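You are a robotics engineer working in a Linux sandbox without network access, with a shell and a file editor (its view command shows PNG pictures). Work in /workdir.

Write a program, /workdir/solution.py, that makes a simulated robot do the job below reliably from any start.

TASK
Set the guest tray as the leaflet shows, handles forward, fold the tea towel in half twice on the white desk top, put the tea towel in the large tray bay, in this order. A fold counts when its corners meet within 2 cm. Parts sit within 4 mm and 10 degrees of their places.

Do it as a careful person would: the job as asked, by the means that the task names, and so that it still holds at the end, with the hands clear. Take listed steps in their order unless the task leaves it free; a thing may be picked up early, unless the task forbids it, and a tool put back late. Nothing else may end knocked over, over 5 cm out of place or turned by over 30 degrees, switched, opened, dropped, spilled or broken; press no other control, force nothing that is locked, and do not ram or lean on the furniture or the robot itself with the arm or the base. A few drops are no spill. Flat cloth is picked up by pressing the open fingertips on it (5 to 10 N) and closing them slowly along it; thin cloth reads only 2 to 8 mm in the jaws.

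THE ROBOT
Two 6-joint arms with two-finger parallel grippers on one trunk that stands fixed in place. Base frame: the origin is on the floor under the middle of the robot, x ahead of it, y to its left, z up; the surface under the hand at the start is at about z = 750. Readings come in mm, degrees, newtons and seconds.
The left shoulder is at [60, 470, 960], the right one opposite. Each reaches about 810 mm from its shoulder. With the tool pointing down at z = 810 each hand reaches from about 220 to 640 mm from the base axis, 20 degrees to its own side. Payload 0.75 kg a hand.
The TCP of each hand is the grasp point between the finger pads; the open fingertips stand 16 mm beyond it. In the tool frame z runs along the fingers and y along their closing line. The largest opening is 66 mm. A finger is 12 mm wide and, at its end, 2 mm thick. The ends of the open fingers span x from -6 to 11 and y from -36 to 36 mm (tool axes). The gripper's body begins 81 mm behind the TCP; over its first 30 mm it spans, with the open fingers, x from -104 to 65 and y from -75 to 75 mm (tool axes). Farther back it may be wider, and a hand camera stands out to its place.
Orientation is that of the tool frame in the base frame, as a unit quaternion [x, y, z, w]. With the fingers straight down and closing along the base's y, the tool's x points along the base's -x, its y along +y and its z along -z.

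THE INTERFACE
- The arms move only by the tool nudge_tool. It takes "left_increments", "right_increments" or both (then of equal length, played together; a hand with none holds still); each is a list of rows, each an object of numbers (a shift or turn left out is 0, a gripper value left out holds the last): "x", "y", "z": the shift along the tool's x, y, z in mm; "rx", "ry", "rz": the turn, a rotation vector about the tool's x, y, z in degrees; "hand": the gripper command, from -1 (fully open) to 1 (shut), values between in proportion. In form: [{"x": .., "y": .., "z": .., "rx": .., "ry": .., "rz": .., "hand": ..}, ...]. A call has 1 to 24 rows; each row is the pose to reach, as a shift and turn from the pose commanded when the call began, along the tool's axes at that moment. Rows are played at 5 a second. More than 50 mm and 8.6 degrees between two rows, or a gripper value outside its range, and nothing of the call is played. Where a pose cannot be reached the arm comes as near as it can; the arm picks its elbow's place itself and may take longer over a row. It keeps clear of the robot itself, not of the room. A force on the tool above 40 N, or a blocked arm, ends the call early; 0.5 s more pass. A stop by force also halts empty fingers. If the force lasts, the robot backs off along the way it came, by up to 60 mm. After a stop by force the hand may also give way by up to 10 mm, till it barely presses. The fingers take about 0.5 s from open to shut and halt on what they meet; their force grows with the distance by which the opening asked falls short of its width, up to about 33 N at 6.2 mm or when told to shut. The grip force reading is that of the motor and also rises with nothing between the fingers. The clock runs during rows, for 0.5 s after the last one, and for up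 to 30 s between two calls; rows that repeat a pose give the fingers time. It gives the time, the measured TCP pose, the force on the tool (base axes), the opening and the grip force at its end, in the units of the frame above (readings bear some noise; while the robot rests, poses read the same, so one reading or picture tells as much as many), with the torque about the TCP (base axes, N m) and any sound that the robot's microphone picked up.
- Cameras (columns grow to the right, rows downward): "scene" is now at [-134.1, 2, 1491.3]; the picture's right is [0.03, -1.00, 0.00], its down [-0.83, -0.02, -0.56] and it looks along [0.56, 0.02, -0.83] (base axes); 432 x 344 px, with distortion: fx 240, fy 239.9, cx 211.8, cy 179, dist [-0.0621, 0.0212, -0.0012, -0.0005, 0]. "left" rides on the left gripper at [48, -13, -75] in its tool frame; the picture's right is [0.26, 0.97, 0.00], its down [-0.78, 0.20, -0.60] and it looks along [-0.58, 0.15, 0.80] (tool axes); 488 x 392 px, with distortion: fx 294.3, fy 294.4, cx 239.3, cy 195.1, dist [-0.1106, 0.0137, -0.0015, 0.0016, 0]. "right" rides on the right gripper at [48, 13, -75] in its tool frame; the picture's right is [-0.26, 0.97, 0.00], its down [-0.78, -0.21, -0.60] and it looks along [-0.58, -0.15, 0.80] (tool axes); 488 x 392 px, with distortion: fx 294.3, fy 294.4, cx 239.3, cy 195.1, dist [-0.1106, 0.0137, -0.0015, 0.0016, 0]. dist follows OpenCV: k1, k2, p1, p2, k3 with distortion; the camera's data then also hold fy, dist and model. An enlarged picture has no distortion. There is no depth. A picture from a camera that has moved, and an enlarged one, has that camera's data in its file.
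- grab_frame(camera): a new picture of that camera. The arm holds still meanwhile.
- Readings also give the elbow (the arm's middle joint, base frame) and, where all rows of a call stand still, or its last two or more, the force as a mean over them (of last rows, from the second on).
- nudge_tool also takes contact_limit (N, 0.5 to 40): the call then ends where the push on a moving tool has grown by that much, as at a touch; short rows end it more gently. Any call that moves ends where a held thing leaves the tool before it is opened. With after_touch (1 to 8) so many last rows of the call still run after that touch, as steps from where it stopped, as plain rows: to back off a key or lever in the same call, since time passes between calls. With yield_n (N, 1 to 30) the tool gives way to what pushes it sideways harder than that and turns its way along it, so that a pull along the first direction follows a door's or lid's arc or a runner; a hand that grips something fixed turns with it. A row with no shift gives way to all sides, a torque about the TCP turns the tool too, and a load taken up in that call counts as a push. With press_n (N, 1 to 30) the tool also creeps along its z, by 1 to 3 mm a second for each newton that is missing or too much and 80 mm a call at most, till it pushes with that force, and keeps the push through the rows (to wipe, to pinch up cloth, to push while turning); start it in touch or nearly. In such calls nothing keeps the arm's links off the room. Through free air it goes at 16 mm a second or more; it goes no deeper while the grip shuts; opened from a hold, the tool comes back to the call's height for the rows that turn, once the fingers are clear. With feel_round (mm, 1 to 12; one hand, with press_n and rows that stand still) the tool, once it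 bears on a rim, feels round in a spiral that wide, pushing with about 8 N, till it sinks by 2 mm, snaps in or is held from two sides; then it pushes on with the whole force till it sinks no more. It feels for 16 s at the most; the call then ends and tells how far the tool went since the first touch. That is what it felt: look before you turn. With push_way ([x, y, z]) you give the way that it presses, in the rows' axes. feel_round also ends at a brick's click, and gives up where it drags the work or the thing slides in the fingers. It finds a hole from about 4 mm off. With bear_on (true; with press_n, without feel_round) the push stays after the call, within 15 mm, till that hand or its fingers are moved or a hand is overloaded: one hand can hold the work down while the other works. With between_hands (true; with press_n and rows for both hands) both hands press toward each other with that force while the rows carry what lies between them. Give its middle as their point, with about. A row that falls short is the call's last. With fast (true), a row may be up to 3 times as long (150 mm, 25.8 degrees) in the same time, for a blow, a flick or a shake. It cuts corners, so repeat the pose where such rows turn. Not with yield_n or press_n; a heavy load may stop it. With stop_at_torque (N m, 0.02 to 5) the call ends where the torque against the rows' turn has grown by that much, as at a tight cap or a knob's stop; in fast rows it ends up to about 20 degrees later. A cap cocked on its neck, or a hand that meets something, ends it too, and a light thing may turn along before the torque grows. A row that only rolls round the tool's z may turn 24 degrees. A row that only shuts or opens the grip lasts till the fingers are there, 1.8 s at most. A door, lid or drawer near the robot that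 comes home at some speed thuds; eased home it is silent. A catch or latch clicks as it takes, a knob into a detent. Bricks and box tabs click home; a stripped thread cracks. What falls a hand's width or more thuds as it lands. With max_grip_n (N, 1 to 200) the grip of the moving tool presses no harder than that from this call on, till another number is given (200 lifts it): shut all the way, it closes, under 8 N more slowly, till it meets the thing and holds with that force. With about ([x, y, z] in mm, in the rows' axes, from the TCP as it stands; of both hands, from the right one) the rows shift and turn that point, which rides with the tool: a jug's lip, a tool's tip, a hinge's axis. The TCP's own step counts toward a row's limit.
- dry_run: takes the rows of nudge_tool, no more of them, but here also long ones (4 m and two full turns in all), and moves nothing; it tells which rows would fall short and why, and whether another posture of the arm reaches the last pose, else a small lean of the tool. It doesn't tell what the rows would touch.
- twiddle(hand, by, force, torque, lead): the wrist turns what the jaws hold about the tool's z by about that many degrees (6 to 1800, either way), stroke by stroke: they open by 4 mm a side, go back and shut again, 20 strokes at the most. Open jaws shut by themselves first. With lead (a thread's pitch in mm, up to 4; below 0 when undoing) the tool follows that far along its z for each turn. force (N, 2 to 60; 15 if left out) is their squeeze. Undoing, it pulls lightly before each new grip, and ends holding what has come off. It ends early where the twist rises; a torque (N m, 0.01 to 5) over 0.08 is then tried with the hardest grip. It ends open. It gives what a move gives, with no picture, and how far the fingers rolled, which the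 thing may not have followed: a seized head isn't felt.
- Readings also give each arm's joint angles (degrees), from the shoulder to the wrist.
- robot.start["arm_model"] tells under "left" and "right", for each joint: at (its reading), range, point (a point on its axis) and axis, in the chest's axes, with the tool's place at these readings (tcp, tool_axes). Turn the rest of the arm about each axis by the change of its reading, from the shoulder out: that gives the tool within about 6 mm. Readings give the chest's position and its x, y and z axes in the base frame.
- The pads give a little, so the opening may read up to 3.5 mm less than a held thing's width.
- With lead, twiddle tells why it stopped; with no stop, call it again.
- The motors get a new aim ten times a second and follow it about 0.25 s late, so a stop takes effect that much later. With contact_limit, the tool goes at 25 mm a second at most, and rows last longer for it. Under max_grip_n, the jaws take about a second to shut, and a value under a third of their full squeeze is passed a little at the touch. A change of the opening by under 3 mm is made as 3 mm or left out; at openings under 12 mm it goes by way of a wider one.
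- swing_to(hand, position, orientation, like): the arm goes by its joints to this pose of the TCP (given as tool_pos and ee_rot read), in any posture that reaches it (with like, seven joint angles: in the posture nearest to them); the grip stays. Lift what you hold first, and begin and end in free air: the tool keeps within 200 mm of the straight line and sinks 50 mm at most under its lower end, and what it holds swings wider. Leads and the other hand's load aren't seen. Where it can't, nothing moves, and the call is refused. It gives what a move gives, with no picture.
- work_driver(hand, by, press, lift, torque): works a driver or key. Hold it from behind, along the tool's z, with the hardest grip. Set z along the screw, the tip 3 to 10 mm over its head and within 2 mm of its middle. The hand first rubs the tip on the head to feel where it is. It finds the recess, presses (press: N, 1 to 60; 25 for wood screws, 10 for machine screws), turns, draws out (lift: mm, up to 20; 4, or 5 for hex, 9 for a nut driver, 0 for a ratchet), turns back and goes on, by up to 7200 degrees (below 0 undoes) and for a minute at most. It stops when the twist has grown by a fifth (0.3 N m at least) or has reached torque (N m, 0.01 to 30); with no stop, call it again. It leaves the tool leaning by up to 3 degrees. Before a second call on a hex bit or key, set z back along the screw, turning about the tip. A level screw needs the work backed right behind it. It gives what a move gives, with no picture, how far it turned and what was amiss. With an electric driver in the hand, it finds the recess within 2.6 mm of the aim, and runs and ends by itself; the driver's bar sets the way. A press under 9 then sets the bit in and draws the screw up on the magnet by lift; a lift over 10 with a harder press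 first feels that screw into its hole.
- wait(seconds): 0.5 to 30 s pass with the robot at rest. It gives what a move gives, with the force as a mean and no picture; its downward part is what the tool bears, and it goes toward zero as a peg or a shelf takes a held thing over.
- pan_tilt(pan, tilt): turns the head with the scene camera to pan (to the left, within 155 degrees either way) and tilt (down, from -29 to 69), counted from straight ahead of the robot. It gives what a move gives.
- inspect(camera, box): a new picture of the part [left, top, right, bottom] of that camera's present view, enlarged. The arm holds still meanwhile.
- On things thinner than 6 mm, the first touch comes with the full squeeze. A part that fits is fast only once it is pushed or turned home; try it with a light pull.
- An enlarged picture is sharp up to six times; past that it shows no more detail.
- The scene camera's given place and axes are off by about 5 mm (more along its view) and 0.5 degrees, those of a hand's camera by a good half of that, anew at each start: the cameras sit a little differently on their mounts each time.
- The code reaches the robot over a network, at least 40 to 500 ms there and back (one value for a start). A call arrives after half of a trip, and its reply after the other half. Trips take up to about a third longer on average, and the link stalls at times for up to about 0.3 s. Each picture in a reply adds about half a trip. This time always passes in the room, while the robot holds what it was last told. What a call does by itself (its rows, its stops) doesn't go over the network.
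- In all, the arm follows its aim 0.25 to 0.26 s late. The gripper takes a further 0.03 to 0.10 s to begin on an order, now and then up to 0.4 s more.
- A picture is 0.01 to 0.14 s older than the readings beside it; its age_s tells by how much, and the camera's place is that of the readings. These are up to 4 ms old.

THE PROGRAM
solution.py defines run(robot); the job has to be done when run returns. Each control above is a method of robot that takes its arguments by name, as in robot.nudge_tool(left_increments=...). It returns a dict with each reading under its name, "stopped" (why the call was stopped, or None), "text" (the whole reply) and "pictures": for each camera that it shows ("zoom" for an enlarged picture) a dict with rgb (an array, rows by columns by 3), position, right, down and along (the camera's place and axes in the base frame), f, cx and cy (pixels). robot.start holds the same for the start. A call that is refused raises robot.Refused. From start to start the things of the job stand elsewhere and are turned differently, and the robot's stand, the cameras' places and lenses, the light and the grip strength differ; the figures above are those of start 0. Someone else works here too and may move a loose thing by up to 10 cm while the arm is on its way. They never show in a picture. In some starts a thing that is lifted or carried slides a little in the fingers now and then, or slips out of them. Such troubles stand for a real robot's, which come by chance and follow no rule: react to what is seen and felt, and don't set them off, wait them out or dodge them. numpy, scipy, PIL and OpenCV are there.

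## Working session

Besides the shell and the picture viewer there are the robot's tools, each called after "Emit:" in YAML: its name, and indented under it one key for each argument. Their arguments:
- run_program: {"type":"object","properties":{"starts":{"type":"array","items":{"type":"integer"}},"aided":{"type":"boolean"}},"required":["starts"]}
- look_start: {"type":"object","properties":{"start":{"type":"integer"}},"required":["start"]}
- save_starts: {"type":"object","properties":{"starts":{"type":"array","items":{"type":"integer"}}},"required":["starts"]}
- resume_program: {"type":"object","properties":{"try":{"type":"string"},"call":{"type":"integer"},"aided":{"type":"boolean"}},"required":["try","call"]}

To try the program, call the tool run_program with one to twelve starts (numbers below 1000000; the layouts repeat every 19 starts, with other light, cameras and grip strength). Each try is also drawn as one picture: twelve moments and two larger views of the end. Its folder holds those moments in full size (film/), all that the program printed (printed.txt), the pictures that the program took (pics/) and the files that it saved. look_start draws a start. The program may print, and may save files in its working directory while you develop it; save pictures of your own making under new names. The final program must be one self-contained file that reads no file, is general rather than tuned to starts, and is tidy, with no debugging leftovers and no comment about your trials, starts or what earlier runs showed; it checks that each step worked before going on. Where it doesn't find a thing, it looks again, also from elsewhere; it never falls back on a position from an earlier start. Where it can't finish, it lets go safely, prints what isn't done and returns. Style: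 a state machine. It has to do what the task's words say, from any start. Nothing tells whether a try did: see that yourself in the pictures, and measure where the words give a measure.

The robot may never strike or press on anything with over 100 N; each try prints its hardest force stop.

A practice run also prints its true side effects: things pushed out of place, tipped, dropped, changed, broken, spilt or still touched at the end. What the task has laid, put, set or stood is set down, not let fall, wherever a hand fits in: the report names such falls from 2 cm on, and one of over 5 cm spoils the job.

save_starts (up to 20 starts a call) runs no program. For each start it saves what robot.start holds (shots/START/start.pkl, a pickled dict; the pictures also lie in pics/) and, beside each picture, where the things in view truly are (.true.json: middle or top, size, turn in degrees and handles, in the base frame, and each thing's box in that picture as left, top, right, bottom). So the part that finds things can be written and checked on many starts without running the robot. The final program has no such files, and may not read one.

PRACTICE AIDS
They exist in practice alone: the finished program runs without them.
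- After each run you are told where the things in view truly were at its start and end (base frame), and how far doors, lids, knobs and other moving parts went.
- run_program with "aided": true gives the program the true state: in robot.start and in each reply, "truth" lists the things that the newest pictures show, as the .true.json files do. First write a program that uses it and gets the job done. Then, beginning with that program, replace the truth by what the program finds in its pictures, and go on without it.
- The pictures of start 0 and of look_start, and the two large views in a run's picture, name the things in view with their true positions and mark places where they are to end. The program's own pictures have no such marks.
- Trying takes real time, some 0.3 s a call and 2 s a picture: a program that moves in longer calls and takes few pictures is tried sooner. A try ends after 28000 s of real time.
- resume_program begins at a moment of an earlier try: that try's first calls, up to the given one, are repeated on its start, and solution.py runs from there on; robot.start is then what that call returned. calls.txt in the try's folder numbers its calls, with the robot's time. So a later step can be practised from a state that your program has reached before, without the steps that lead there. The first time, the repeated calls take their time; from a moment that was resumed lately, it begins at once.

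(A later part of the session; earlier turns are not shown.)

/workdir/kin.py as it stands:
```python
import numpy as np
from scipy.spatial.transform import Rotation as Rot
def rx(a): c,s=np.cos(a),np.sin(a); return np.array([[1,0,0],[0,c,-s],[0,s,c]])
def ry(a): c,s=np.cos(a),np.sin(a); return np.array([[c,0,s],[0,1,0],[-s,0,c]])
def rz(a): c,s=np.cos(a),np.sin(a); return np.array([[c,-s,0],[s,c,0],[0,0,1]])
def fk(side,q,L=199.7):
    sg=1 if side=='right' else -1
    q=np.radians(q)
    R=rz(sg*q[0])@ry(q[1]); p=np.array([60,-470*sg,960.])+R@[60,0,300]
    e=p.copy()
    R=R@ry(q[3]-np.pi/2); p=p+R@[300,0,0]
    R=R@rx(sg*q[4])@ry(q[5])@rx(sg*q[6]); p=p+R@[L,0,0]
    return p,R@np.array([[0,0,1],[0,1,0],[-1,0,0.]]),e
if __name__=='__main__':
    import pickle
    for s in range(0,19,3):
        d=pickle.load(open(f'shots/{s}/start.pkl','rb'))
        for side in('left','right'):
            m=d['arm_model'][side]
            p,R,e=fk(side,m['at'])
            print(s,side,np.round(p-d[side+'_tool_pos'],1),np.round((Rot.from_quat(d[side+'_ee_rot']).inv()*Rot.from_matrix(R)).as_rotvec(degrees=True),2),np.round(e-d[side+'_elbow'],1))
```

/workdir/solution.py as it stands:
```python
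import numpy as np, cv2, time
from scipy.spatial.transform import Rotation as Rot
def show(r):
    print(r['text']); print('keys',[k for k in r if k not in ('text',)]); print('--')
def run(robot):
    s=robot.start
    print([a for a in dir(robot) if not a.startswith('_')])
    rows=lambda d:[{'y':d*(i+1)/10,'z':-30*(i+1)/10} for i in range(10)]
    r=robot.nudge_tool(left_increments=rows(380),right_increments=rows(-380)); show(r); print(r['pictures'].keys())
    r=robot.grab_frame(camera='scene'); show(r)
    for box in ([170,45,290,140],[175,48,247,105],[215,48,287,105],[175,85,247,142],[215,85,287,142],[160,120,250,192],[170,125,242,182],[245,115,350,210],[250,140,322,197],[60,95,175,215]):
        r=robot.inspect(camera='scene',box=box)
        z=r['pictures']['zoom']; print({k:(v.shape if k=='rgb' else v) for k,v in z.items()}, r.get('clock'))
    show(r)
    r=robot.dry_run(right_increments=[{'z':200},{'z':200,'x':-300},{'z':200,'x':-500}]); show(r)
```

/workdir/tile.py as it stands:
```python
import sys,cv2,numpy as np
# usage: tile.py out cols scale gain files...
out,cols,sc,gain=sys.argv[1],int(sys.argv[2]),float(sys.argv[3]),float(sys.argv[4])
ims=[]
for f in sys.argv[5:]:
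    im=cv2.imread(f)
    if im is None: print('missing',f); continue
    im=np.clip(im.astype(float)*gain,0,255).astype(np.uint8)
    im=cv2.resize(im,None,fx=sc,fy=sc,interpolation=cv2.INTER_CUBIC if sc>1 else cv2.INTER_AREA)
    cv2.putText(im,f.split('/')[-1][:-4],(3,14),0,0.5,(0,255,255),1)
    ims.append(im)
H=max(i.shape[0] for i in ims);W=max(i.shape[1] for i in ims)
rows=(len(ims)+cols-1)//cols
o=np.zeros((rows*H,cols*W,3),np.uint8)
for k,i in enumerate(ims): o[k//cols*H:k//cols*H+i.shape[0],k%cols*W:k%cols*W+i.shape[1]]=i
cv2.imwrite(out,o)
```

View /workdir/v/a.png

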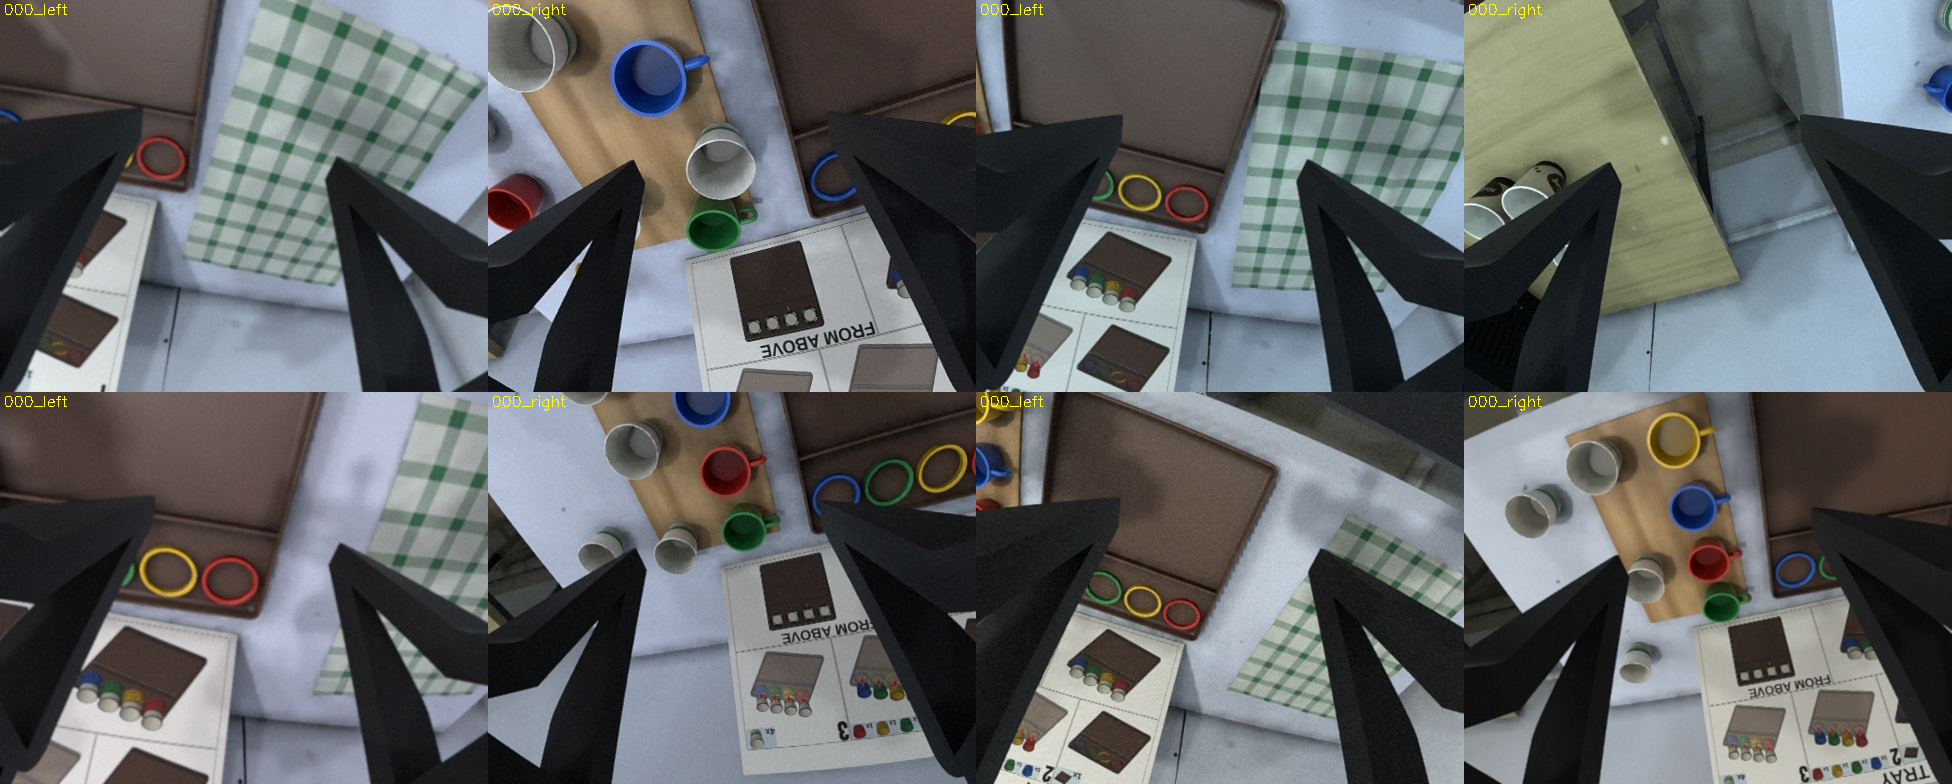

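View /workdir/runs/002_start0/film.png

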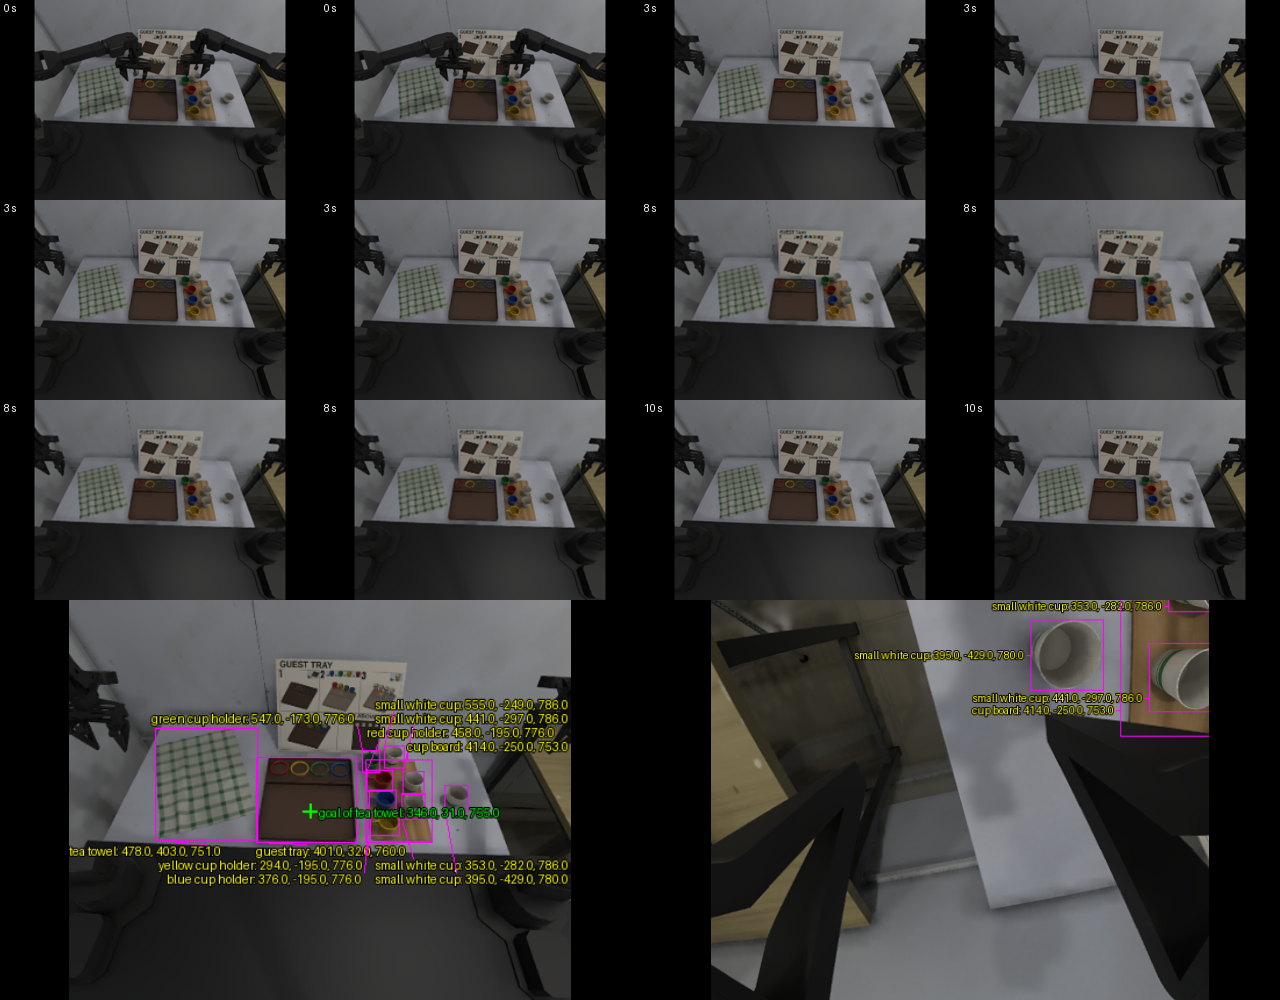

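```bash
cd /workdir; cat > dev0.py <<'E'
import numpy as np, cv2, time, pickle
from scipy.spatial.transform import Rotation as Rot
DOWN=np.diag([-1.,1,-1])
def ori(yaw,lean=(0,0)):
    return Rot.from_rotvec([lean[1],-lean[0],0],degrees=True).as_matrix()@Rot.from_euler('z',yaw,degrees=True).as_matrix()@DOWN
LOG=[]
class Rec:
    def __init__(s,robot): s.r=robot; s.start=robot.start; s.Refused=robot.Refused; LOG.append(('start',{},robot.start))
    def __getattr__(s,n):
        def f(**k):
            r=getattr(s.r,n)(**k); LOG.append((n,k,r)); return r
        return f
class Arm:
    def __init__(s,robot,side):
        s.robot=robot; s.side=side; s.read(robot.start); s.cp=s.p.copy(); s.cR=ori(0); s.par=np.zeros(3)
    def read(s,r):
        s.r=r; s.p=np.array(r[s.side+'_tool_pos']); s.R=Rot.from_quat(r[s.side+'_ee_rot']).as_matrix(); s.q=np.array(r[s.side+'_joint angles']); s.F=np.array(r[s.side+'_wrist_force']); s.open=r[s.side+'_opening']; s.grip=r[s.side+'_finger_force']
    def rows(s,poses,**k):
        for i in range(0,len(poses),24):
            rows=[]
            for p,R,h in poses[i:i+24]:
                d=s.cR.T@(p-s.cp); w=Rot.from_matrix(s.cR.T@R).as_rotvec(degrees=True)
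                row=dict(zip(('x','y','z','rx','ry','rz'),map(float,[*d,*w])))
                if h is not None: row['hand']=float(h)
                rows.append(row)
            r=s.robot.nudge_tool(**{s.side+'_increments':rows},**k); s.read(r)
            s.cp,s.cR=np.array(p,float),R
            if r['stopped']: print('STOP',r['stopped']); s.cp=s.p.copy(); s.cR=s.R; break
        return r
    def go(s,p,yaw=None,lean=None,step=35,hand=None,hold=0,**k):
        par=s.par.copy()
        if yaw is not None: par[0]=yaw
        if lean is not None: par[1:]=lean
        p=np.array(p,float)
        n=int(max(1,np.ceil(np.linalg.norm(p-s.cp)/step),np.ceil((abs(par[0]-s.par[0])+np.linalg.norm(par[1:]-s.par[1:]))/7)))
        poses=[]
        for t in list(np.arange(1,n+1)/n)+[1]*hold:
            a=s.par+(par-s.par)*t
            poses.append((s.cp+(p-s.cp)*t,ori(a[0],a[1:]),hand))
        s.par=par
        return s.rows(poses,**k)
    def rep(s,tag=''):
        print(tag,s.side,'cmd',np.round(s.cp,1),'err',np.round(s.p-s.cp,1),'rot',np.round(Rot.from_matrix(s.R@s.cR.T).as_rotvec(degrees=True),1),'F',s.F,'open',s.open,s.grip,'t',s.r['clock'])
def run(robot):
    t=time.time()
    try: main(Rec(robot))
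    finally:
        pickle.dump(LOG,open('log.pkl','wb')); print('real',time.time()-t)
E
cat > e1.py <<'E'
def main(robot):
    L,R=Arm(robot,'left'),Arm(robot,'right')
    L.go([300,480,1030]); R.go([300,-520,1030])
    for box in ([165,120,250,187],[245,115,350,210]): robot.inspect(camera='scene',box=box)
    for p,yaw,lean in [([380,-280,950],0,(0,0)),([400,-250,900],0,(0,0)),([350,-230,870],0,(0,0)),([400,-250,880],45,(0,0)),([400,-250,880],90,(0,0)),([400,-250,880],150,(0,0)),
            ([400,-250,880],-45,(0,0)),([400,-250,880],-90,(0,0)),([400,-250,880],0,(0,0)),([450,-250,880],0,(20,0)),([420,-250,880],0,(0,25)),([420,-250,880],0,(0,-25)),([280,-260,880],0,(0,0)),
            ([420,-60,900],0,(0,0)),([450,-60,860],45,(10,10)),([480,-20,850],45,(20,20)),([480,-20,850],0,(20,20)),([400,-250,900],0,(0,0))]:
        R.go(p,yaw,lean); R.rep(); robot.grab_frame(camera='right')
    R.go([300,-520,1030])
    for p,yaw,lean in [([420,100,950],0,(0,0)),([450,100,880],0,(0,0)),([470,100,840],0,(0,0)),([470,100,840],-45,(0,0)),([480,70,840],-45,(12,-12)),([480,20,840],-45,(20,-20)),([480,20,840],0,(20,-20)),([450,100,880],45,(0,0)),([450,100,880],-90,(0,0)),([450,100,880],0,(0,0))]:
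        L.go(p,yaw,lean); L.rep(); robot.grab_frame(camera='left')
    print('fine steps')
    for d in [(1,0,0)]*4+[(-1,0,0)]*6+[(0,2,0)]*3+[(0,-2,0)]*4+[(0,0,-2)]*4+[(0,0,2)]*5:
        L.go(L.cp+d); print(d,np.round(L.p,1),np.round(L.p-L.cp,1),L.F)
    L.read(robot.wait(seconds=2)); L.rep()
E
cat dev0.py e1.py > solution.py
```

```text
(no output)
```

Emit:
run_program:
  starts: [0]
  aided: true

```text
start 0: the program ran to its end; ended at 128 s after 89 calls; force stops 0; side effects: none; picture: runs/003_start0/film.png
truly, at the start (base frame, mm): guest tray middle [401.0, 32.0, 760.0], turned -90.0 degrees; red cup holder middle [458.0, -195.0, 776.0], turned -180.0 degrees; small white cup middle [353.0, -282.0, 786.0], turned -87.0 degrees; yellow cup holder middle [294.0, -195.0, 776.0], turned -180.0 degrees; small white cup middle [441.0, -297.0, 786.0], turned -117.0 degrees; green cup holder middle [547.0, -173.0, 776.0], turned 88.0 degrees; small white cup middle [395.0, -429.0, 780.0], turned -55.0 degrees; blue cup holder middle [376.0, -195.0, 776.0], turned -180.0 degrees; small white cup middle [555.0, -249.0, 786.0], turned -85.0 degrees; tea towel middle [478.0, 403.0, 751.0], its own corners [[232.0, 465.0, 752.0], [337.0, 190.0, 751.0], [725.0, 341.0, 754.0], [615.0, 617.0, 752.0]], 99% lying open; white desk top top [507.0, 35.0, 750.0], turned -90.0 degrees; large tray bay top [346.0, 31.0, 755.0], turned -90.0 degrees; cup board middle [414.0, -250.0, 753.0], turned -90.0 degrees; tray leaflet middle [699.0, -60.0, 883.0], turned -90.0 degrees
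truly, at the end (base frame, mm): guest tray middle [401.0, 32.0, 760.0], turned -90.0 degrees; red cup holder middle [458.0, -195.0, 776.0], turned -180.0 degrees; small white cup middle [353.0, -282.0, 786.0], turned -87.0 degrees; yellow cup holder middle [294.0, -195.0, 776.0], turned -180.0 degrees; small white cup middle [441.0, -297.0, 786.0], turned -117.0 degrees; green cup holder middle [547.0, -173.0, 776.0], turned 88.0 degrees; small white cup middle [395.0, -429.0, 780.0], turned -55.0 degrees; blue cup holder middle [376.0, -195.0, 776.0], turned -180.0 degrees; small white cup middle [555.0, -249.0, 786.0], turned -85.0 degrees; tea towel middle [478.0, 403.0, 751.0], its own corners [[232.0, 465.0, 752.0], [337.0, 190.0, 751.0], [725.0, 341.0, 754.0], [615.0, 617.0, 752.0]], 99% lying open; white desk top top [507.0, 35.0, 750.0], turned -90.0 degrees; large tray bay top [346.0, 31.0, 755.0], turned -90.0 degrees; tray leaflet middle [699.0, -60.0, 883.0], turned -90.0 degrees; cup board middle [414.0, -250.0, 753.0], turned -90.0 degrees
n 66.0 0.0 t 75.8
 left cmd [480.  70. 840.] err [ -1.5   5.  -12.9] rot [ 2.   1.8 -0.1] F [ 6.6 -5.5 -1.3] open 66.0 0.0 t 77.9
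 left cmd [480.  20. 840.] err [-3.6  2.1 -4.1] rot [ 1.4  1.5 -0.2] F [ 1.7 -1.8  0.4] open 66.0 0.0 t 79.8
 left cmd [480.  20. 840.] err [-2.4  1.6 -4.8] rot [ 1.3  0.8 -0.6] F [ 3.4 -3.6  0.2] open 66.0 0.1 t 82.7
 left cmd [450. 100. 880.] err [-4.4  0.6 -5.8] rot [ 1.1  1.3 -1.1] F [-4.   2.8 -0.5] open 66.0 0.1 t 86.4
 left cmd [450. 100. 880.] err [-4.2  1.2 -3. ] rot [1.3 1.5 0.2] F [-3.4  2.6 -0.9] open 66.0 0.0 t 91.9
 left cmd [450. 100. 880.] err [-3.3 -0.1 -3.1] rot [ 0.9  1.3 -1. ] F [-2.2  1.4 -0.2] open 66.0 0.1 t 96.0
fine steps
(1, 0, 0) [445.9 100.8 877. ] [-5.1  0.8 -3. ] [-4.1  3.5 -1.6]
(1, 0, 0) [447.3  99.8 879. ] [-4.7 -0.2 -1. ] [-6.3  5.6 -0.2]
(1, 0, 0) [448.4  99.3 880.2] [-4.6 -0.7  0.2] [-6.5  5.1 -1. ]
(1, 0, 0) [449.5 100.  880. ] [-4.5  0.   0. ] [-5.7  5.4 -0.6]
(-1, 0, 0) [449.8 100.  880.1] [-3.2  0.   0.1] [-2.   2.   0.3]
(-1, 0, 0) [449.8 100.  880. ] [-2.2  0.   0. ] [-1.4  1.8  0.8]
(-1, 0, 0) [450.   99.8 878.4] [-1.  -0.2 -1.6] [ 3.2 -2.6  0.2]
(-1, 0, 0) [449.4 100.2 877.4] [-0.6  0.2 -2.6] [ 3.4 -3.8  1.1]
(-1, 0, 0) [448.6 101.1 875.1] [-0.4  1.1 -4.9] [ 4.5 -3.7  0.2]
(-1, 0, 0) [448.1 101.6 873.6] [ 0.1  1.6 -6.4] [ 4.6 -3.9 -0.6]
(0, 2, 0) [447.  102.7 871.6] [-1.   0.7 -8.4] [ 5.6 -4.6 -0.3]
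(0, 2, 0) [445.8 103.7 869.2] [ -2.2  -0.3 -10.8] [ 5.1 -6.8 -0.6]
(0, 2, 0) [444.5 104.8 868.6] [ -3.5  -1.2 -11.4] [ 5.8 -5.7 -1. ]
(0, -2, 0) [444.2 105.2 868.7] [ -3.8   1.2 -11.3] [ 0.8 -1.3 -1. ]
(0, -2, 0) [444.2 105.2 869.4] [ -3.8   3.2 -10.6] [-2.4  1.8 -2.4]
(0, -2, 0) [445.3 104.1 871.9] [-2.7  4.1 -8.1] [-2.9  3.2 -0.9]
(0, -2, 0) [446.4 103.  874.9] [-1.6  5.  -5.1] [-3.1  4.4 -0.1]
(0, 0, -2) [446.7 102.6 875. ] [-1.3  4.6 -3. ] [ 0.1  2.3 -0.5]
(0, 0, -2) [447.4 102.  874.9] [-0.6  4.  -1.1] [-1.9  2.   0. ]
(0, 0, -2) [448.3 101.2 874.7] [0.3 3.2 0.7] [-0.2 -0.5 -0.1]
(0, 0, -2) [448.3 101.  873.8] [0.3 3.  1.8] [-2.5  2.2  0.7]
(0, 0, 2) [448.2 101.  873.7] [ 0.2  3.  -0.3] [-2.   2.3  0.5]
(0, 0, 2) [447.4 101.3 873.8] [-0.6  3.3 -2.2] [-2.2  1.9  0.2]
(0, 0, 2) [446.8 101.9 874. ] [-1.2  3.9 -4. ] [-1.8  2.4 -0.9]
(0, 0, 2) [446.4 102.2 874.2] [-1.6  4.2 -5.8] [-2.3  2.8 -1. ]
(0, 0, 2) [445.6 102.6 874.2] [-2.4  4.6 -7.8] [-1.9  2.6 -0.3]
 left cmd [448.  98. 882.] err [-2.   4.5 -6.9] rot [ 1.3  1.6 -0.2] F [-2.2  1.5 -0.6] open 66.0 0.1 t 128.0
real 117.9396607875824
```

```bash
cd /workdir; ls runs; cat runs/003_start0/printed.txt; ls runs/003_start0
```

```text
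002_start0
003_start0
 right cmd [ 380. -280.  950.] err [-2.9 -3.5  1.1] rot [-0.6  1.1  0.6] F [-2.6 -1.7 -1. ] open 66.0 0.0 t 9.7
 right cmd [ 400. -250.  900.] err [-3.2 -4.8  2.6] rot [-0.7  1.1  0.5] F [-2.7 -2.7 -1.3] open 66.0 0.1 t 11.6
 right cmd [ 350. -230.  870.] err [ 1.7 -2.  -1.4] rot [-1.   1.3  0.6] F [ 3.6  2.8 -1.5] open 66.0 0.1 t 13.5
 right cmd [ 400. -250.  880.] err [-4.5 -0.3  2.2] rot [-0.7  1.2  0. ] F [-4.5 -2.  -1.2] open 66.0 0.1 t 16.4
 right cmd [ 400. -250.  880.] err [-2.3 -0.9  2.6] rot [-0.7  0.9  0.2] F [-2.3 -2.2  0. ] open 66.0 0.1 t 19.3
 right cmd [ 400. -250.  880.] err [-1.5 -0.4  2.7] rot [-0.5  0.6 -0.3] F [0.7 2.3 0.4] open 66.0 0.1 t 22.6
 right cmd [ 400. -250.  880.] err [-1.9 -0.6  3. ] rot [-0.8  0.8  0.8] F [-1.6 -1.7 -0.3] open 66.0 0.0 t 30.5
 right cmd [ 400. -250.  880.] err [-1.7 -0.5  2.9] rot [-0.7  0.9  1. ] F [1.1 0.6 0.7] open 66.0 0.0 t 33.4
 right cmd [ 400. -250.  880.] err [-2.  -0.6  2.8] rot [-0.6  0.9  0.1] F [-0.4  1.5  0.5] open 66.0 0.0 t 37.5
 right cmd [ 450. -250.  880.] err [ 0.1 -1.9 -3.8] rot [-1.1  1.6  0.3] F [ 4.6  1.8 -1.5] open 66.0 0.0 t 39.8
 right cmd [ 420. -250.  880.] err [0.9 1.2 5.6] rot [-0.8  0.1  0.6] F [0.6 0.4 1.9] open 66.0 0.1 t 42.3
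 right cmd [ 420. -250.  880.] err [-1.7 -1.3  2.5] rot [-0.1  1.1  0.6] F [-4.3 -3.2  0.3] open 66.0 0.0 t 45.4
 right cmd [ 280. -260.  880.] err [ 2.1 -1.8  4.9] rot [-1.1  0.8  0. ] F [ 1.8  2.1 -0.8] open 66.0 0.0 t 47.8
 right cmd [420. -60. 900.] err [-2.8 -4.2 -2. ] rot [-1.1  0.9  0.3] F [-4.7 -5.3 -0.4] open 66.0 0.1 t 50.8
 right cmd [450. -60. 860.] err [ -4.1  -0.5 -11.2] rot [-1.8  1.8  0.2] F [ 4.8  6.1 -1.3] open 66.0 0.1 t 54.1
 right cmd [480. -20. 850.] err [-0.1 -3.5  1.9] rot [-0.9  0.9  0.2] F [-0.3 -0.6  3.1] open 66.0 0.2 t 56.2
 right cmd [480. -20. 850.] err [-0.9 -1.7  0.3] rot [-0.8  0.7  0.8] F [1.2 1.5 1.1] open 66.0 0.1 t 59.1
 right cmd [ 400. -250.  900.] err [-0.2  1.2 -2.1] rot [-0.8  1.1  0.3] F [ 5.1  1.9 -0.8] open 66.0 0.0 t 62.2
 left cmd [420. 100. 950.] err [-1.3  1.7 -0.9] rot [ 1.1  0.9 -0.5] F [-5.6  4.9 -0.9] open 66.0 0.1 t 69.0
 left cmd [450. 100. 880.] err [-4.1 -0.5  1.1] rot [ 1.   0.8 -0.1] F [-3.   2.7  0.7] open 66.0 0.0 t 71.0
 left cmd [470. 100. 840.] err [-6.5  0.8 -0.5] rot [ 1.3  1.  -0.1] F [-5.7  4.4 -0.4] open 66.0 0.1 t 72.9
 left cmd [470. 100. 840.] err [-5.2 -0.8 -0.4] rot [ 0.7  1.  -0.2] F [-3.   1.8  1.1] open 66.0 0.0 t 75.8
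 left cmd [480.  70. 840.] err [ -1.5   5.  -12.9] rot [ 2.   1.8 -0.1] F [ 6.6 -5.5 -1.3] open 66.0 0.0 t 77.9
 left cmd [480.  20. 840.] err [-3.6  2.1 -4.1] rot [ 1.4  1.5 -0.2] F [ 1.7 -1.8  0.4] open 66.0 0.0 t 79.8
 left cmd [480.  20. 840.] err [-2.4  1.6 -4.8] rot [ 1.3  0.8 -0.6] F [ 3.4 -3.6  0.2] open 66.0 0.1 t 82.7
 left cmd [450. 100. 880.] err [-4.4  0.6 -5.8] rot [ 1.1  1.3 -1.1] F [-4.   2.8 -0.5] open 66.0 0.1 t 86.4
 left cmd [450. 100. 880.] err [-4.2  1.2 -3. ] rot [1.3 1.5 0.2] F [-3.4  2.6 -0.9] open 66.0 0.0 t 91.9
 left cmd [450. 100. 880.] err [-3.3 -0.1 -3.1] rot [ 0.9  1.3 -1. ] F [-2.2  1.4 -0.2] open 66.0 0.1 t 96.0
fine steps
(1, 0, 0) [445.9 100.8 877. ] [-5.1  0.8 -3. ] [-4.1  3.5 -1.6]
(1, 0, 0) [447.3  99.8 879. ] [-4.7 -0.2 -1. ] [-6.3  5.6 -0.2]
(1, 0, 0) [448.4  99.3 880.2] [-4.6 -0.7  0.2] [-6.5  5.1 -1. ]
(1, 0, 0) [449.5 100.  880. ] [-4.5  0.   0. ] [-5.7  5.4 -0.6]
(-1, 0, 0) [449.8 100.  880.1] [-3.2  0.   0.1] [-2.   2.   0.3]
(-1, 0, 0) [449.8 100.  880. ] [-2.2  0.   0. ] [-1.4  1.8  0.8]
(-1, 0, 0) [450.   99.8 878.4] [-1.  -0.2 -1.6] [ 3.2 -2.6  0.2]
(-1, 0, 0) [449.4 100.2 877.4] [-0.6  0.2 -2.6] [ 3.4 -3.8  1.1]
(-1, 0, 0) [448.6 101.1 875.1] [-0.4  1.1 -4.9] [ 4.5 -3.7  0.2]
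(-1, 0, 0) [448.1 101.6 873.6] [ 0.1  1.6 -6.4] [ 4.6 -3.9 -0.6]
(0, 2, 0) [447.  102.7 871.6] [-1.   0.7 -8.4] [ 5.6 -4.6 -0.3]
(0, 2, 0) [445.8 103.7 869.2] [ -2.2  -0.3 -10.8] [ 5.1 -6.8 -0.6]
(0, 2, 0) [444.5 104.8 868.6] [ -3.5  -1.2 -11.4] [ 5.8 -5.7 -1. ]
(0, -2, 0) [444.2 105.2 868.7] [ -3.8   1.2 -11.3] [ 0.8 -1.3 -1. ]
(0, -2, 0) [444.2 105.2 869.4] [ -3.8   3.2 -10.6] [-2.4  1.8 -2.4]
(0, -2, 0) [445.3 104.1 871.9] [-2.7  4.1 -8.1] [-2.9  3.2 -0.9]
(0, -2, 0) [446.4 103.  874.9] [-1.6  5.  -5.1] [-3.1  4.4 -0.1]
(0, 0, -2) [446.7 102.6 875. ] [-1.3  4.6 -3. ] [ 0.1  2.3 -0.5]
(0, 0, -2) [447.4 102.  874.9] [-0.6  4.  -1.1] [-1.9  2.   0. ]
(0, 0, -2) [448.3 101.2 874.7] [0.3 3.2 0.7] [-0.2 -0.5 -0.1]
(0, 0, -2) [448.3 101.  873.8] [0.3 3.  1.8] [-2.5  2.2  0.7]
(0, 0, 2) [448.2 101.  873.7] [ 0.2  3.  -0.3] [-2.   2.3  0.5]
(0, 0, 2) [447.4 101.3 873.8] [-0.6  3.3 -2.2] [-2.2  1.9  0.2]
(0, 0, 2) [446.8 101.9 874. ] [-1.2  3.9 -4. ] [-1.8  2.4 -0.9]
(0, 0, 2) [446.4 102.2 874.2] [-1.6  4.2 -5.8] [-2.3  2.8 -1. ]
(0, 0, 2) [445.6 102.6 874.2] [-2.4  4.6 -7.8] [-1.9  2.6 -0.3]
 left cmd [448.  98. 882.] err [-2.   4.5 -6.9] rot [ 1.3  1.6 -0.2] F [-2.2  1.5 -0.6] open 66.0 0.1 t 128.0
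real 117.9396607875824
calls.txt
film
film.png
log.pkl
pics
printed.txt
solution.py
```

```bash
cd /workdir; cat >> kin.py <<'E'
def ik(side,p,R,L=199.5):
    sg=1 if side=='right' else -1
    w=np.array(p)-L*R[:,2]-[60,-470*sg,960]
    a=np.arctan2(w[1],w[0]); r=np.hypot(w[0],w[1]); d=np.hypot(r,w[2]); U=np.hypot(60,300)
    if d>=U+300: return None
    A=np.arccos((U*U+d*d-300**2)/(2*U*d)); E=np.arccos((U*U+300**2-d*d)/(2*U*300))
    up=np.pi/2-np.arctan2(w[2],r)-A   # upper arm from vertical
    q2=up-np.arctan2(60,300)
    fore=up+np.pi-E-np.pi/2   # forearm pitch below horizontal
    q4=fore-q2+np.pi/2
    M=(rz(a)@ry(fore)).T@R@np.array([[0,0,1],[0,1,0],[-1,0,0.]]).T
    q6=np.arccos(np.clip(M[0,0],-1,1)); q5=np.arctan2(M[1,0],-M[2,0]); q7=np.arctan2(M[0,1],M[0,2])
    return np.degrees([sg*a,q2,0,q4,sg*q5,q6,sg*q7])
E
cat > an1.py <<'E'
import pickle,sys
from kin import *
np.set_printoptions(linewidth=200,suppress=True,precision=2)
LOG=pickle.load(open('runs/003_start0/log.pkl','rb'))
st=LOG[0][2]
c={s:[np.array(st[s+'_tool_pos']),np.diag([-1.,1,-1])] for s in('left','right')}
for n,k,r in LOG:
    if n!='nudge_tool': continue
    for s in c:
        if s+'_increments' not in k: continue
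        qs=[ik(s,*c[s])]
        for row in k[s+'_increments']:
            p=c[s][0]+c[s][1]@[row['x'],row['y'],row['z']]; R=c[s][1]@Rot.from_rotvec([row['rx'],row['ry'],row['rz']],degrees=True).as_matrix()
            qs.append(ik(s,p,R))
        c[s]=[p,R]
        q=np.array(r[s+'_joint angles']); I=[0,1,3,4,5,6]
        print(s[0],q[I],'err',(q-qs[-1])[I],'last',(qs[-1]-qs[-2])[I])
E
python3 an1.py | tail -n +8
```

```text
r [  33.    17.1  102.2   -0.2   61.5 -116.7] err [ 0.09  0.1  -0.77 -0.2   1.47  0.39] last [ 0.    0.    0.    0.    0.   -6.67]
r [ 33.   17.1 102.1  -0.1  61.9  49.3] err [ 0.09  0.1  -0.87 -0.1   1.87 -0.75] last [0.   0.   0.   0.   0.   6.96]
r [ 33.   17.1 102.1  -0.1  61.9  77.2] err [ 0.09  0.1  -0.87 -0.1   1.87 -0.71] last [0.   0.   0.   0.   0.   6.96]
r [ 33.   17.2 102.1  -0.1  61.8 122. ] err [ 0.09  0.2  -0.87 -0.1   1.77 -0.91] last [0.   0.   0.   0.   0.   6.43]
r [ 33.   17.2 102.1   0.   61.9  32.8] err [ 0.09  0.2  -0.87  0.    1.87 -0.11] last [ 0.    0.    0.    0.    0.   -6.92]
r [ 34.1  16.8 106.4 -16.1  43.   44.1] err [-0.26  1.04 -1.2   0.95  1.81 -1.61] last [ 0.46 -0.06  1.59 -7.   -6.3   5.7 ]
r [ 21.   15.5 108.   29.4  51.7   2.9] err [ 0.35 -0.17 -1.27 -1.62  1.59  1.41] last [-2.66  0.82  0.15  7.75  3.58 -7.09]
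r [ 40.1  29.7  85.6 -18.6  82.6  44.5] err [-0.11 -0.05 -0.3   0.44  1.02 -1.4 ] last [ 1.93  2.9  -3.27 -3.99  5.26  2.45]
r [ 43.3   1.1 124.4  -0.4  55.9  43.5] err [-0.37  0.35 -1.65 -0.4   2.7  -0.17] last [ 0.9  -5.56  7.18  4.31 -5.09 -1.48]
r [48.6 43.  54.8  0.  83.6 48.3] err [-0.12  0.09  0.17  0.    1.14 -0.42] last [  0.43   8.09 -15.09   0.     7.01   0.43]
r [46.8 40.8 69.5 -0.4 58.2  1.7] err [ 0.23  1.89 -1.53  0.06  2.27 -0.08] last [-0.25 -0.21  1.55  0.   -2.91 -5.23]
r [47.  41.9 70.3 -1.2 40.8  2.4] err [-0.33 -0.01 -0.84  0.57  2.11 -1.04] last [ 0.25  1.24 -0.15 -0.58 -5.79  0.68]
r [47.2 42.  70.5 -1.2 40.2 47. ] err [-0.13  0.09 -0.64  0.57  1.51 -1.44] last [0.   0.   0.   0.   0.   6.43]
r [ 33.1  16.4 100.    0.   65.   32.7] err [ 0.19  1.18 -1.35  0.    1.58 -0.21] last [-2.22 -2.62  2.59 -0.7   3.5  -1.88]
r [-10.9 -19.9 116.2   0.   85.4 -11.3] err [ 0.87  1.42 -1.2   0.    1.48  0.47] last [-6.51 -1.47 -1.27 -0.    2.75 -6.51]
l [45.8 34.8 59.8 -0.2 86.9 45.4] err [ 0.02  0.84 -1.18 -0.2   1.84 -0.38] last [  1.76   6.88 -10.31   0.     3.43   1.76]
l [43.9 42.3 59.5 -0.1 79.6 43.8] err [ 0.41  0.54 -1.12 -0.1   1.98  0.31] last [-0.74  2.86 -0.65  0.   -2.21 -0.74]
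l [42.5 48.  56.9 -0.1 76.7 42.4] err [ 0.44  0.22 -0.32 -0.1   1.7   0.34] last [-0.7   3.11 -1.93  0.   -1.18 -0.7 ]
l [42.4 48.2 56.6  0.2 76.5 -2.8] err [ 0.34  0.42 -0.62  0.2   1.5   0.14] last [ 0.    0.    0.    0.    0.   -6.43]
l [43.2 43.5 69.2  0.5 53.1 -2.1] err [-0.25  1.88 -1.42 -0.09  2.31 -0.24] last [ 0.48 -1.65  4.1   0.12 -8.1   0.38]
l [47.4 43.4 70.6 -1.3 39.9  2.9] err [ 0.07  0.62 -0.98  0.52  2.51 -0.6 ] last [ 1.94  0.8   0.24 -1.61 -6.67  2.99]
l [47.4 43.4 71.  -1.6 38.8 47.7] err [ 0.07  0.62 -0.58  0.22  1.41 -0.8 ] last [0.   0.   0.   0.   0.   6.43]
l [43.7 42.8 60.   0.2 79.  87.6] err [ 0.21  1.04 -0.62  0.2   1.38 -0.89] last [-0.34  0.26 -1.22 -0.05  3.54  3.77]
l [ 43.7  42.8  59.4   0.   79.8 -46.2] err [ 0.21  1.04 -1.22  0.    2.18  0.31] last [ 0.    0.    0.    0.    0.   -6.75]
l [43.7 42.8 59.4  0.2 79.5 42.6] err [ 0.21  1.04 -1.22  0.2   1.88 -0.89] last [0.   0.   0.   0.   0.   6.92]
l [43.7 42.8 59.4  0.2 79.7 42.6] err [ 0.28  0.86 -0.9   0.2   1.93 -0.82] last [-0.07  0.18 -0.32  0.    0.15 -0.07]
l [43.6 42.8 58.9  0.2 79.9 42.6] err [ 0.25  0.69 -1.07  0.2   1.99 -0.75] last [-0.07  0.18 -0.32  0.    0.15 -0.07]
l [43.6 43.  58.4  0.2 80.2 42.6] err [ 0.33  0.71 -1.24  0.2   2.14 -0.67] last [-0.07  0.18 -0.33  0.    0.15 -0.07]
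l [43.5 43.1 58.2  0.2 80.3 42.6] err [ 0.3   0.63 -1.12  0.2   2.09 -0.6 ] last [-0.07  0.18 -0.33  0.    0.15 -0.07]
l [43.4 43.1 58.1  0.2 80.3 42.6] err [ 0.13  0.81 -1.54  0.2   2.24 -0.67] last [ 0.07 -0.18  0.33 -0.   -0.15  0.07]
l [43.4 43.1 58.1  0.2 80.2 42.6] err [ 0.05  0.99 -1.87  0.2   2.29 -0.75] last [ 0.07 -0.18  0.33 -0.   -0.15  0.07]
l [43.4 43.1 58.4  0.3 79.9 42.7] err [-0.02  1.16 -1.9   0.3   2.13 -0.72] last [ 0.07 -0.18  0.32 -0.   -0.15  0.07]
l [43.4 43.1 58.6  0.3 79.8 42.8] err [-0.09  1.34 -2.02  0.3   2.18 -0.69] last [ 0.07 -0.18  0.32 -0.   -0.15  0.07]
l [43.4 43.1 59.   0.3 79.6 42.9] err [-0.17  1.51 -1.94  0.3   2.13 -0.67] last [ 0.07 -0.17  0.32 -0.   -0.15  0.07]
l [43.4 43.1 59.3  0.3 79.4 43. ] err [-0.24  1.69 -1.96  0.3   2.07 -0.64] last [ 0.07 -0.17  0.32 -0.   -0.14  0.07]
l [43.4 43.1 59.8  0.3 79.2 43. ] err [-0.08  2.01 -2.06  0.3   2.14 -0.48] last [-0.16 -0.33  0.6  -0.   -0.27 -0.16]
l [43.4 43.  60.5  0.3 78.8 43. ] err [ 0.07  2.24 -1.95  0.3   2.01 -0.33] last [-0.16 -0.32  0.59 -0.   -0.27 -0.16]
l [43.4 42.7 61.2  0.3 78.5 43. ] err [ 0.23  2.26 -1.83  0.3   1.97 -0.17] last [-0.16 -0.32  0.58 -0.   -0.26 -0.16]
l [43.4 42.6 61.3  0.3 78.5 43. ] err [ 0.07  1.84 -1.15  0.3   1.71 -0.33] last [ 0.16  0.32 -0.58  0.    0.26  0.16]
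l [43.4 42.6 61.1  0.3 78.8 43. ] err [-0.08  1.51 -0.76  0.3   1.74 -0.48] last [ 0.16  0.32 -0.59  0.    0.27  0.16]
l [43.4 42.6 60.7  0.3 78.9 43. ] err [-0.24  1.19 -0.56  0.3   1.57 -0.64] last [ 0.16  0.33 -0.6   0.    0.27  0.16]
l [43.4 42.6 60.1  0.3 79.1 43. ] err [-0.39  0.86 -0.55  0.3   1.49 -0.79] last [ 0.15  0.33 -0.61  0.    0.28  0.15]
l [43.4 42.6 60.1  0.3 79.1 43.1] err [-0.39  0.75 -0.74  0.3   1.8  -0.69] last [ 0.    0.11  0.19 -0.   -0.3   0.  ]
l [43.4 42.6 60.1  0.3 78.8 43.1] err [-0.39  0.64 -0.93  0.3   1.8  -0.69] last [ 0.    0.11  0.19 -0.   -0.3   0.  ]
l [43.5 42.6 60.1  0.3 78.5 43.1] err [-0.29  0.53 -1.12  0.3   1.79 -0.69] last [ 0.    0.11  0.19 -0.   -0.3  -0.  ]
l [43.5 42.7 60.1  0.3 78.4 43.2] err [-0.29  0.51 -1.3   0.3   1.99 -0.59] last [ 0.    0.11  0.18 -0.   -0.3   0.  ]
l [43.5 42.7 60.1  0.3 78.4 43.2] err [-0.29  0.63 -1.12  0.3   1.69 -0.59] last [ 0.   -0.11 -0.18  0.    0.3   0.  ]
l [43.5 42.7 60.1  0.3 78.7 43.2] err [-0.29  0.74 -0.93  0.3   1.7  -0.59] last [ 0.   -0.11 -0.19  0.    0.3   0.  ]
l [43.5 42.7 60.   0.3 78.9 43.2] err [-0.29  0.85 -0.84  0.3   1.6  -0.59] last [ 0.   -0.11 -0.19  0.    0.3   0.  ]
l [43.5 42.7 60.   0.3 79.1 43.2] err [-0.29  0.96 -0.65  0.3   1.49 -0.59] last [ 0.   -0.11 -0.19  0.    0.3   0.  ]
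l [43.5 42.7 60.   0.3 79.4 43.2] err [-0.29  1.06 -0.45  0.3   1.49 -0.59] last [ 0.  -0.1 -0.2  0.   0.3  0. ]
```

```bash
cd /workdir; P=runs/003_start0/pics; ls $P/*.png | xargs -n1 basename | tr '\n' ' '; F=($(ls $P/*_right.png | tail -n +2)); G=($(ls $P/*_left.png | tail -n +2)); python3 tile.py v/a.png 4 1.0 1.7 ${F[1]} ${F[2]} ${F[4]} ${F[7]} ${F[9]} ${F[13]} ${F[14]} ${F[15]} ${G[1]} ${G[3]} ${G[4]} ${G[5]}
```

```text
000_left.png 000_right.png 000_scene.png 004_zoom.png 005_zoom.png 007_right.png 010_right.png 012_right.png 014_right.png 017_right.png 020_right.png 024_right.png 026_right.png 029_right.png 031_right.png 033_right.png 036_right.png 039_right.png 041_right.png 044_right.png 046_right.png 048_right.png 051_right.png 055_left.png 058_left.png 060_left.png 062_left.png 065_left.png 067_left.png 070_left.png 072_left.png 075_left.png 077_left.png 
```

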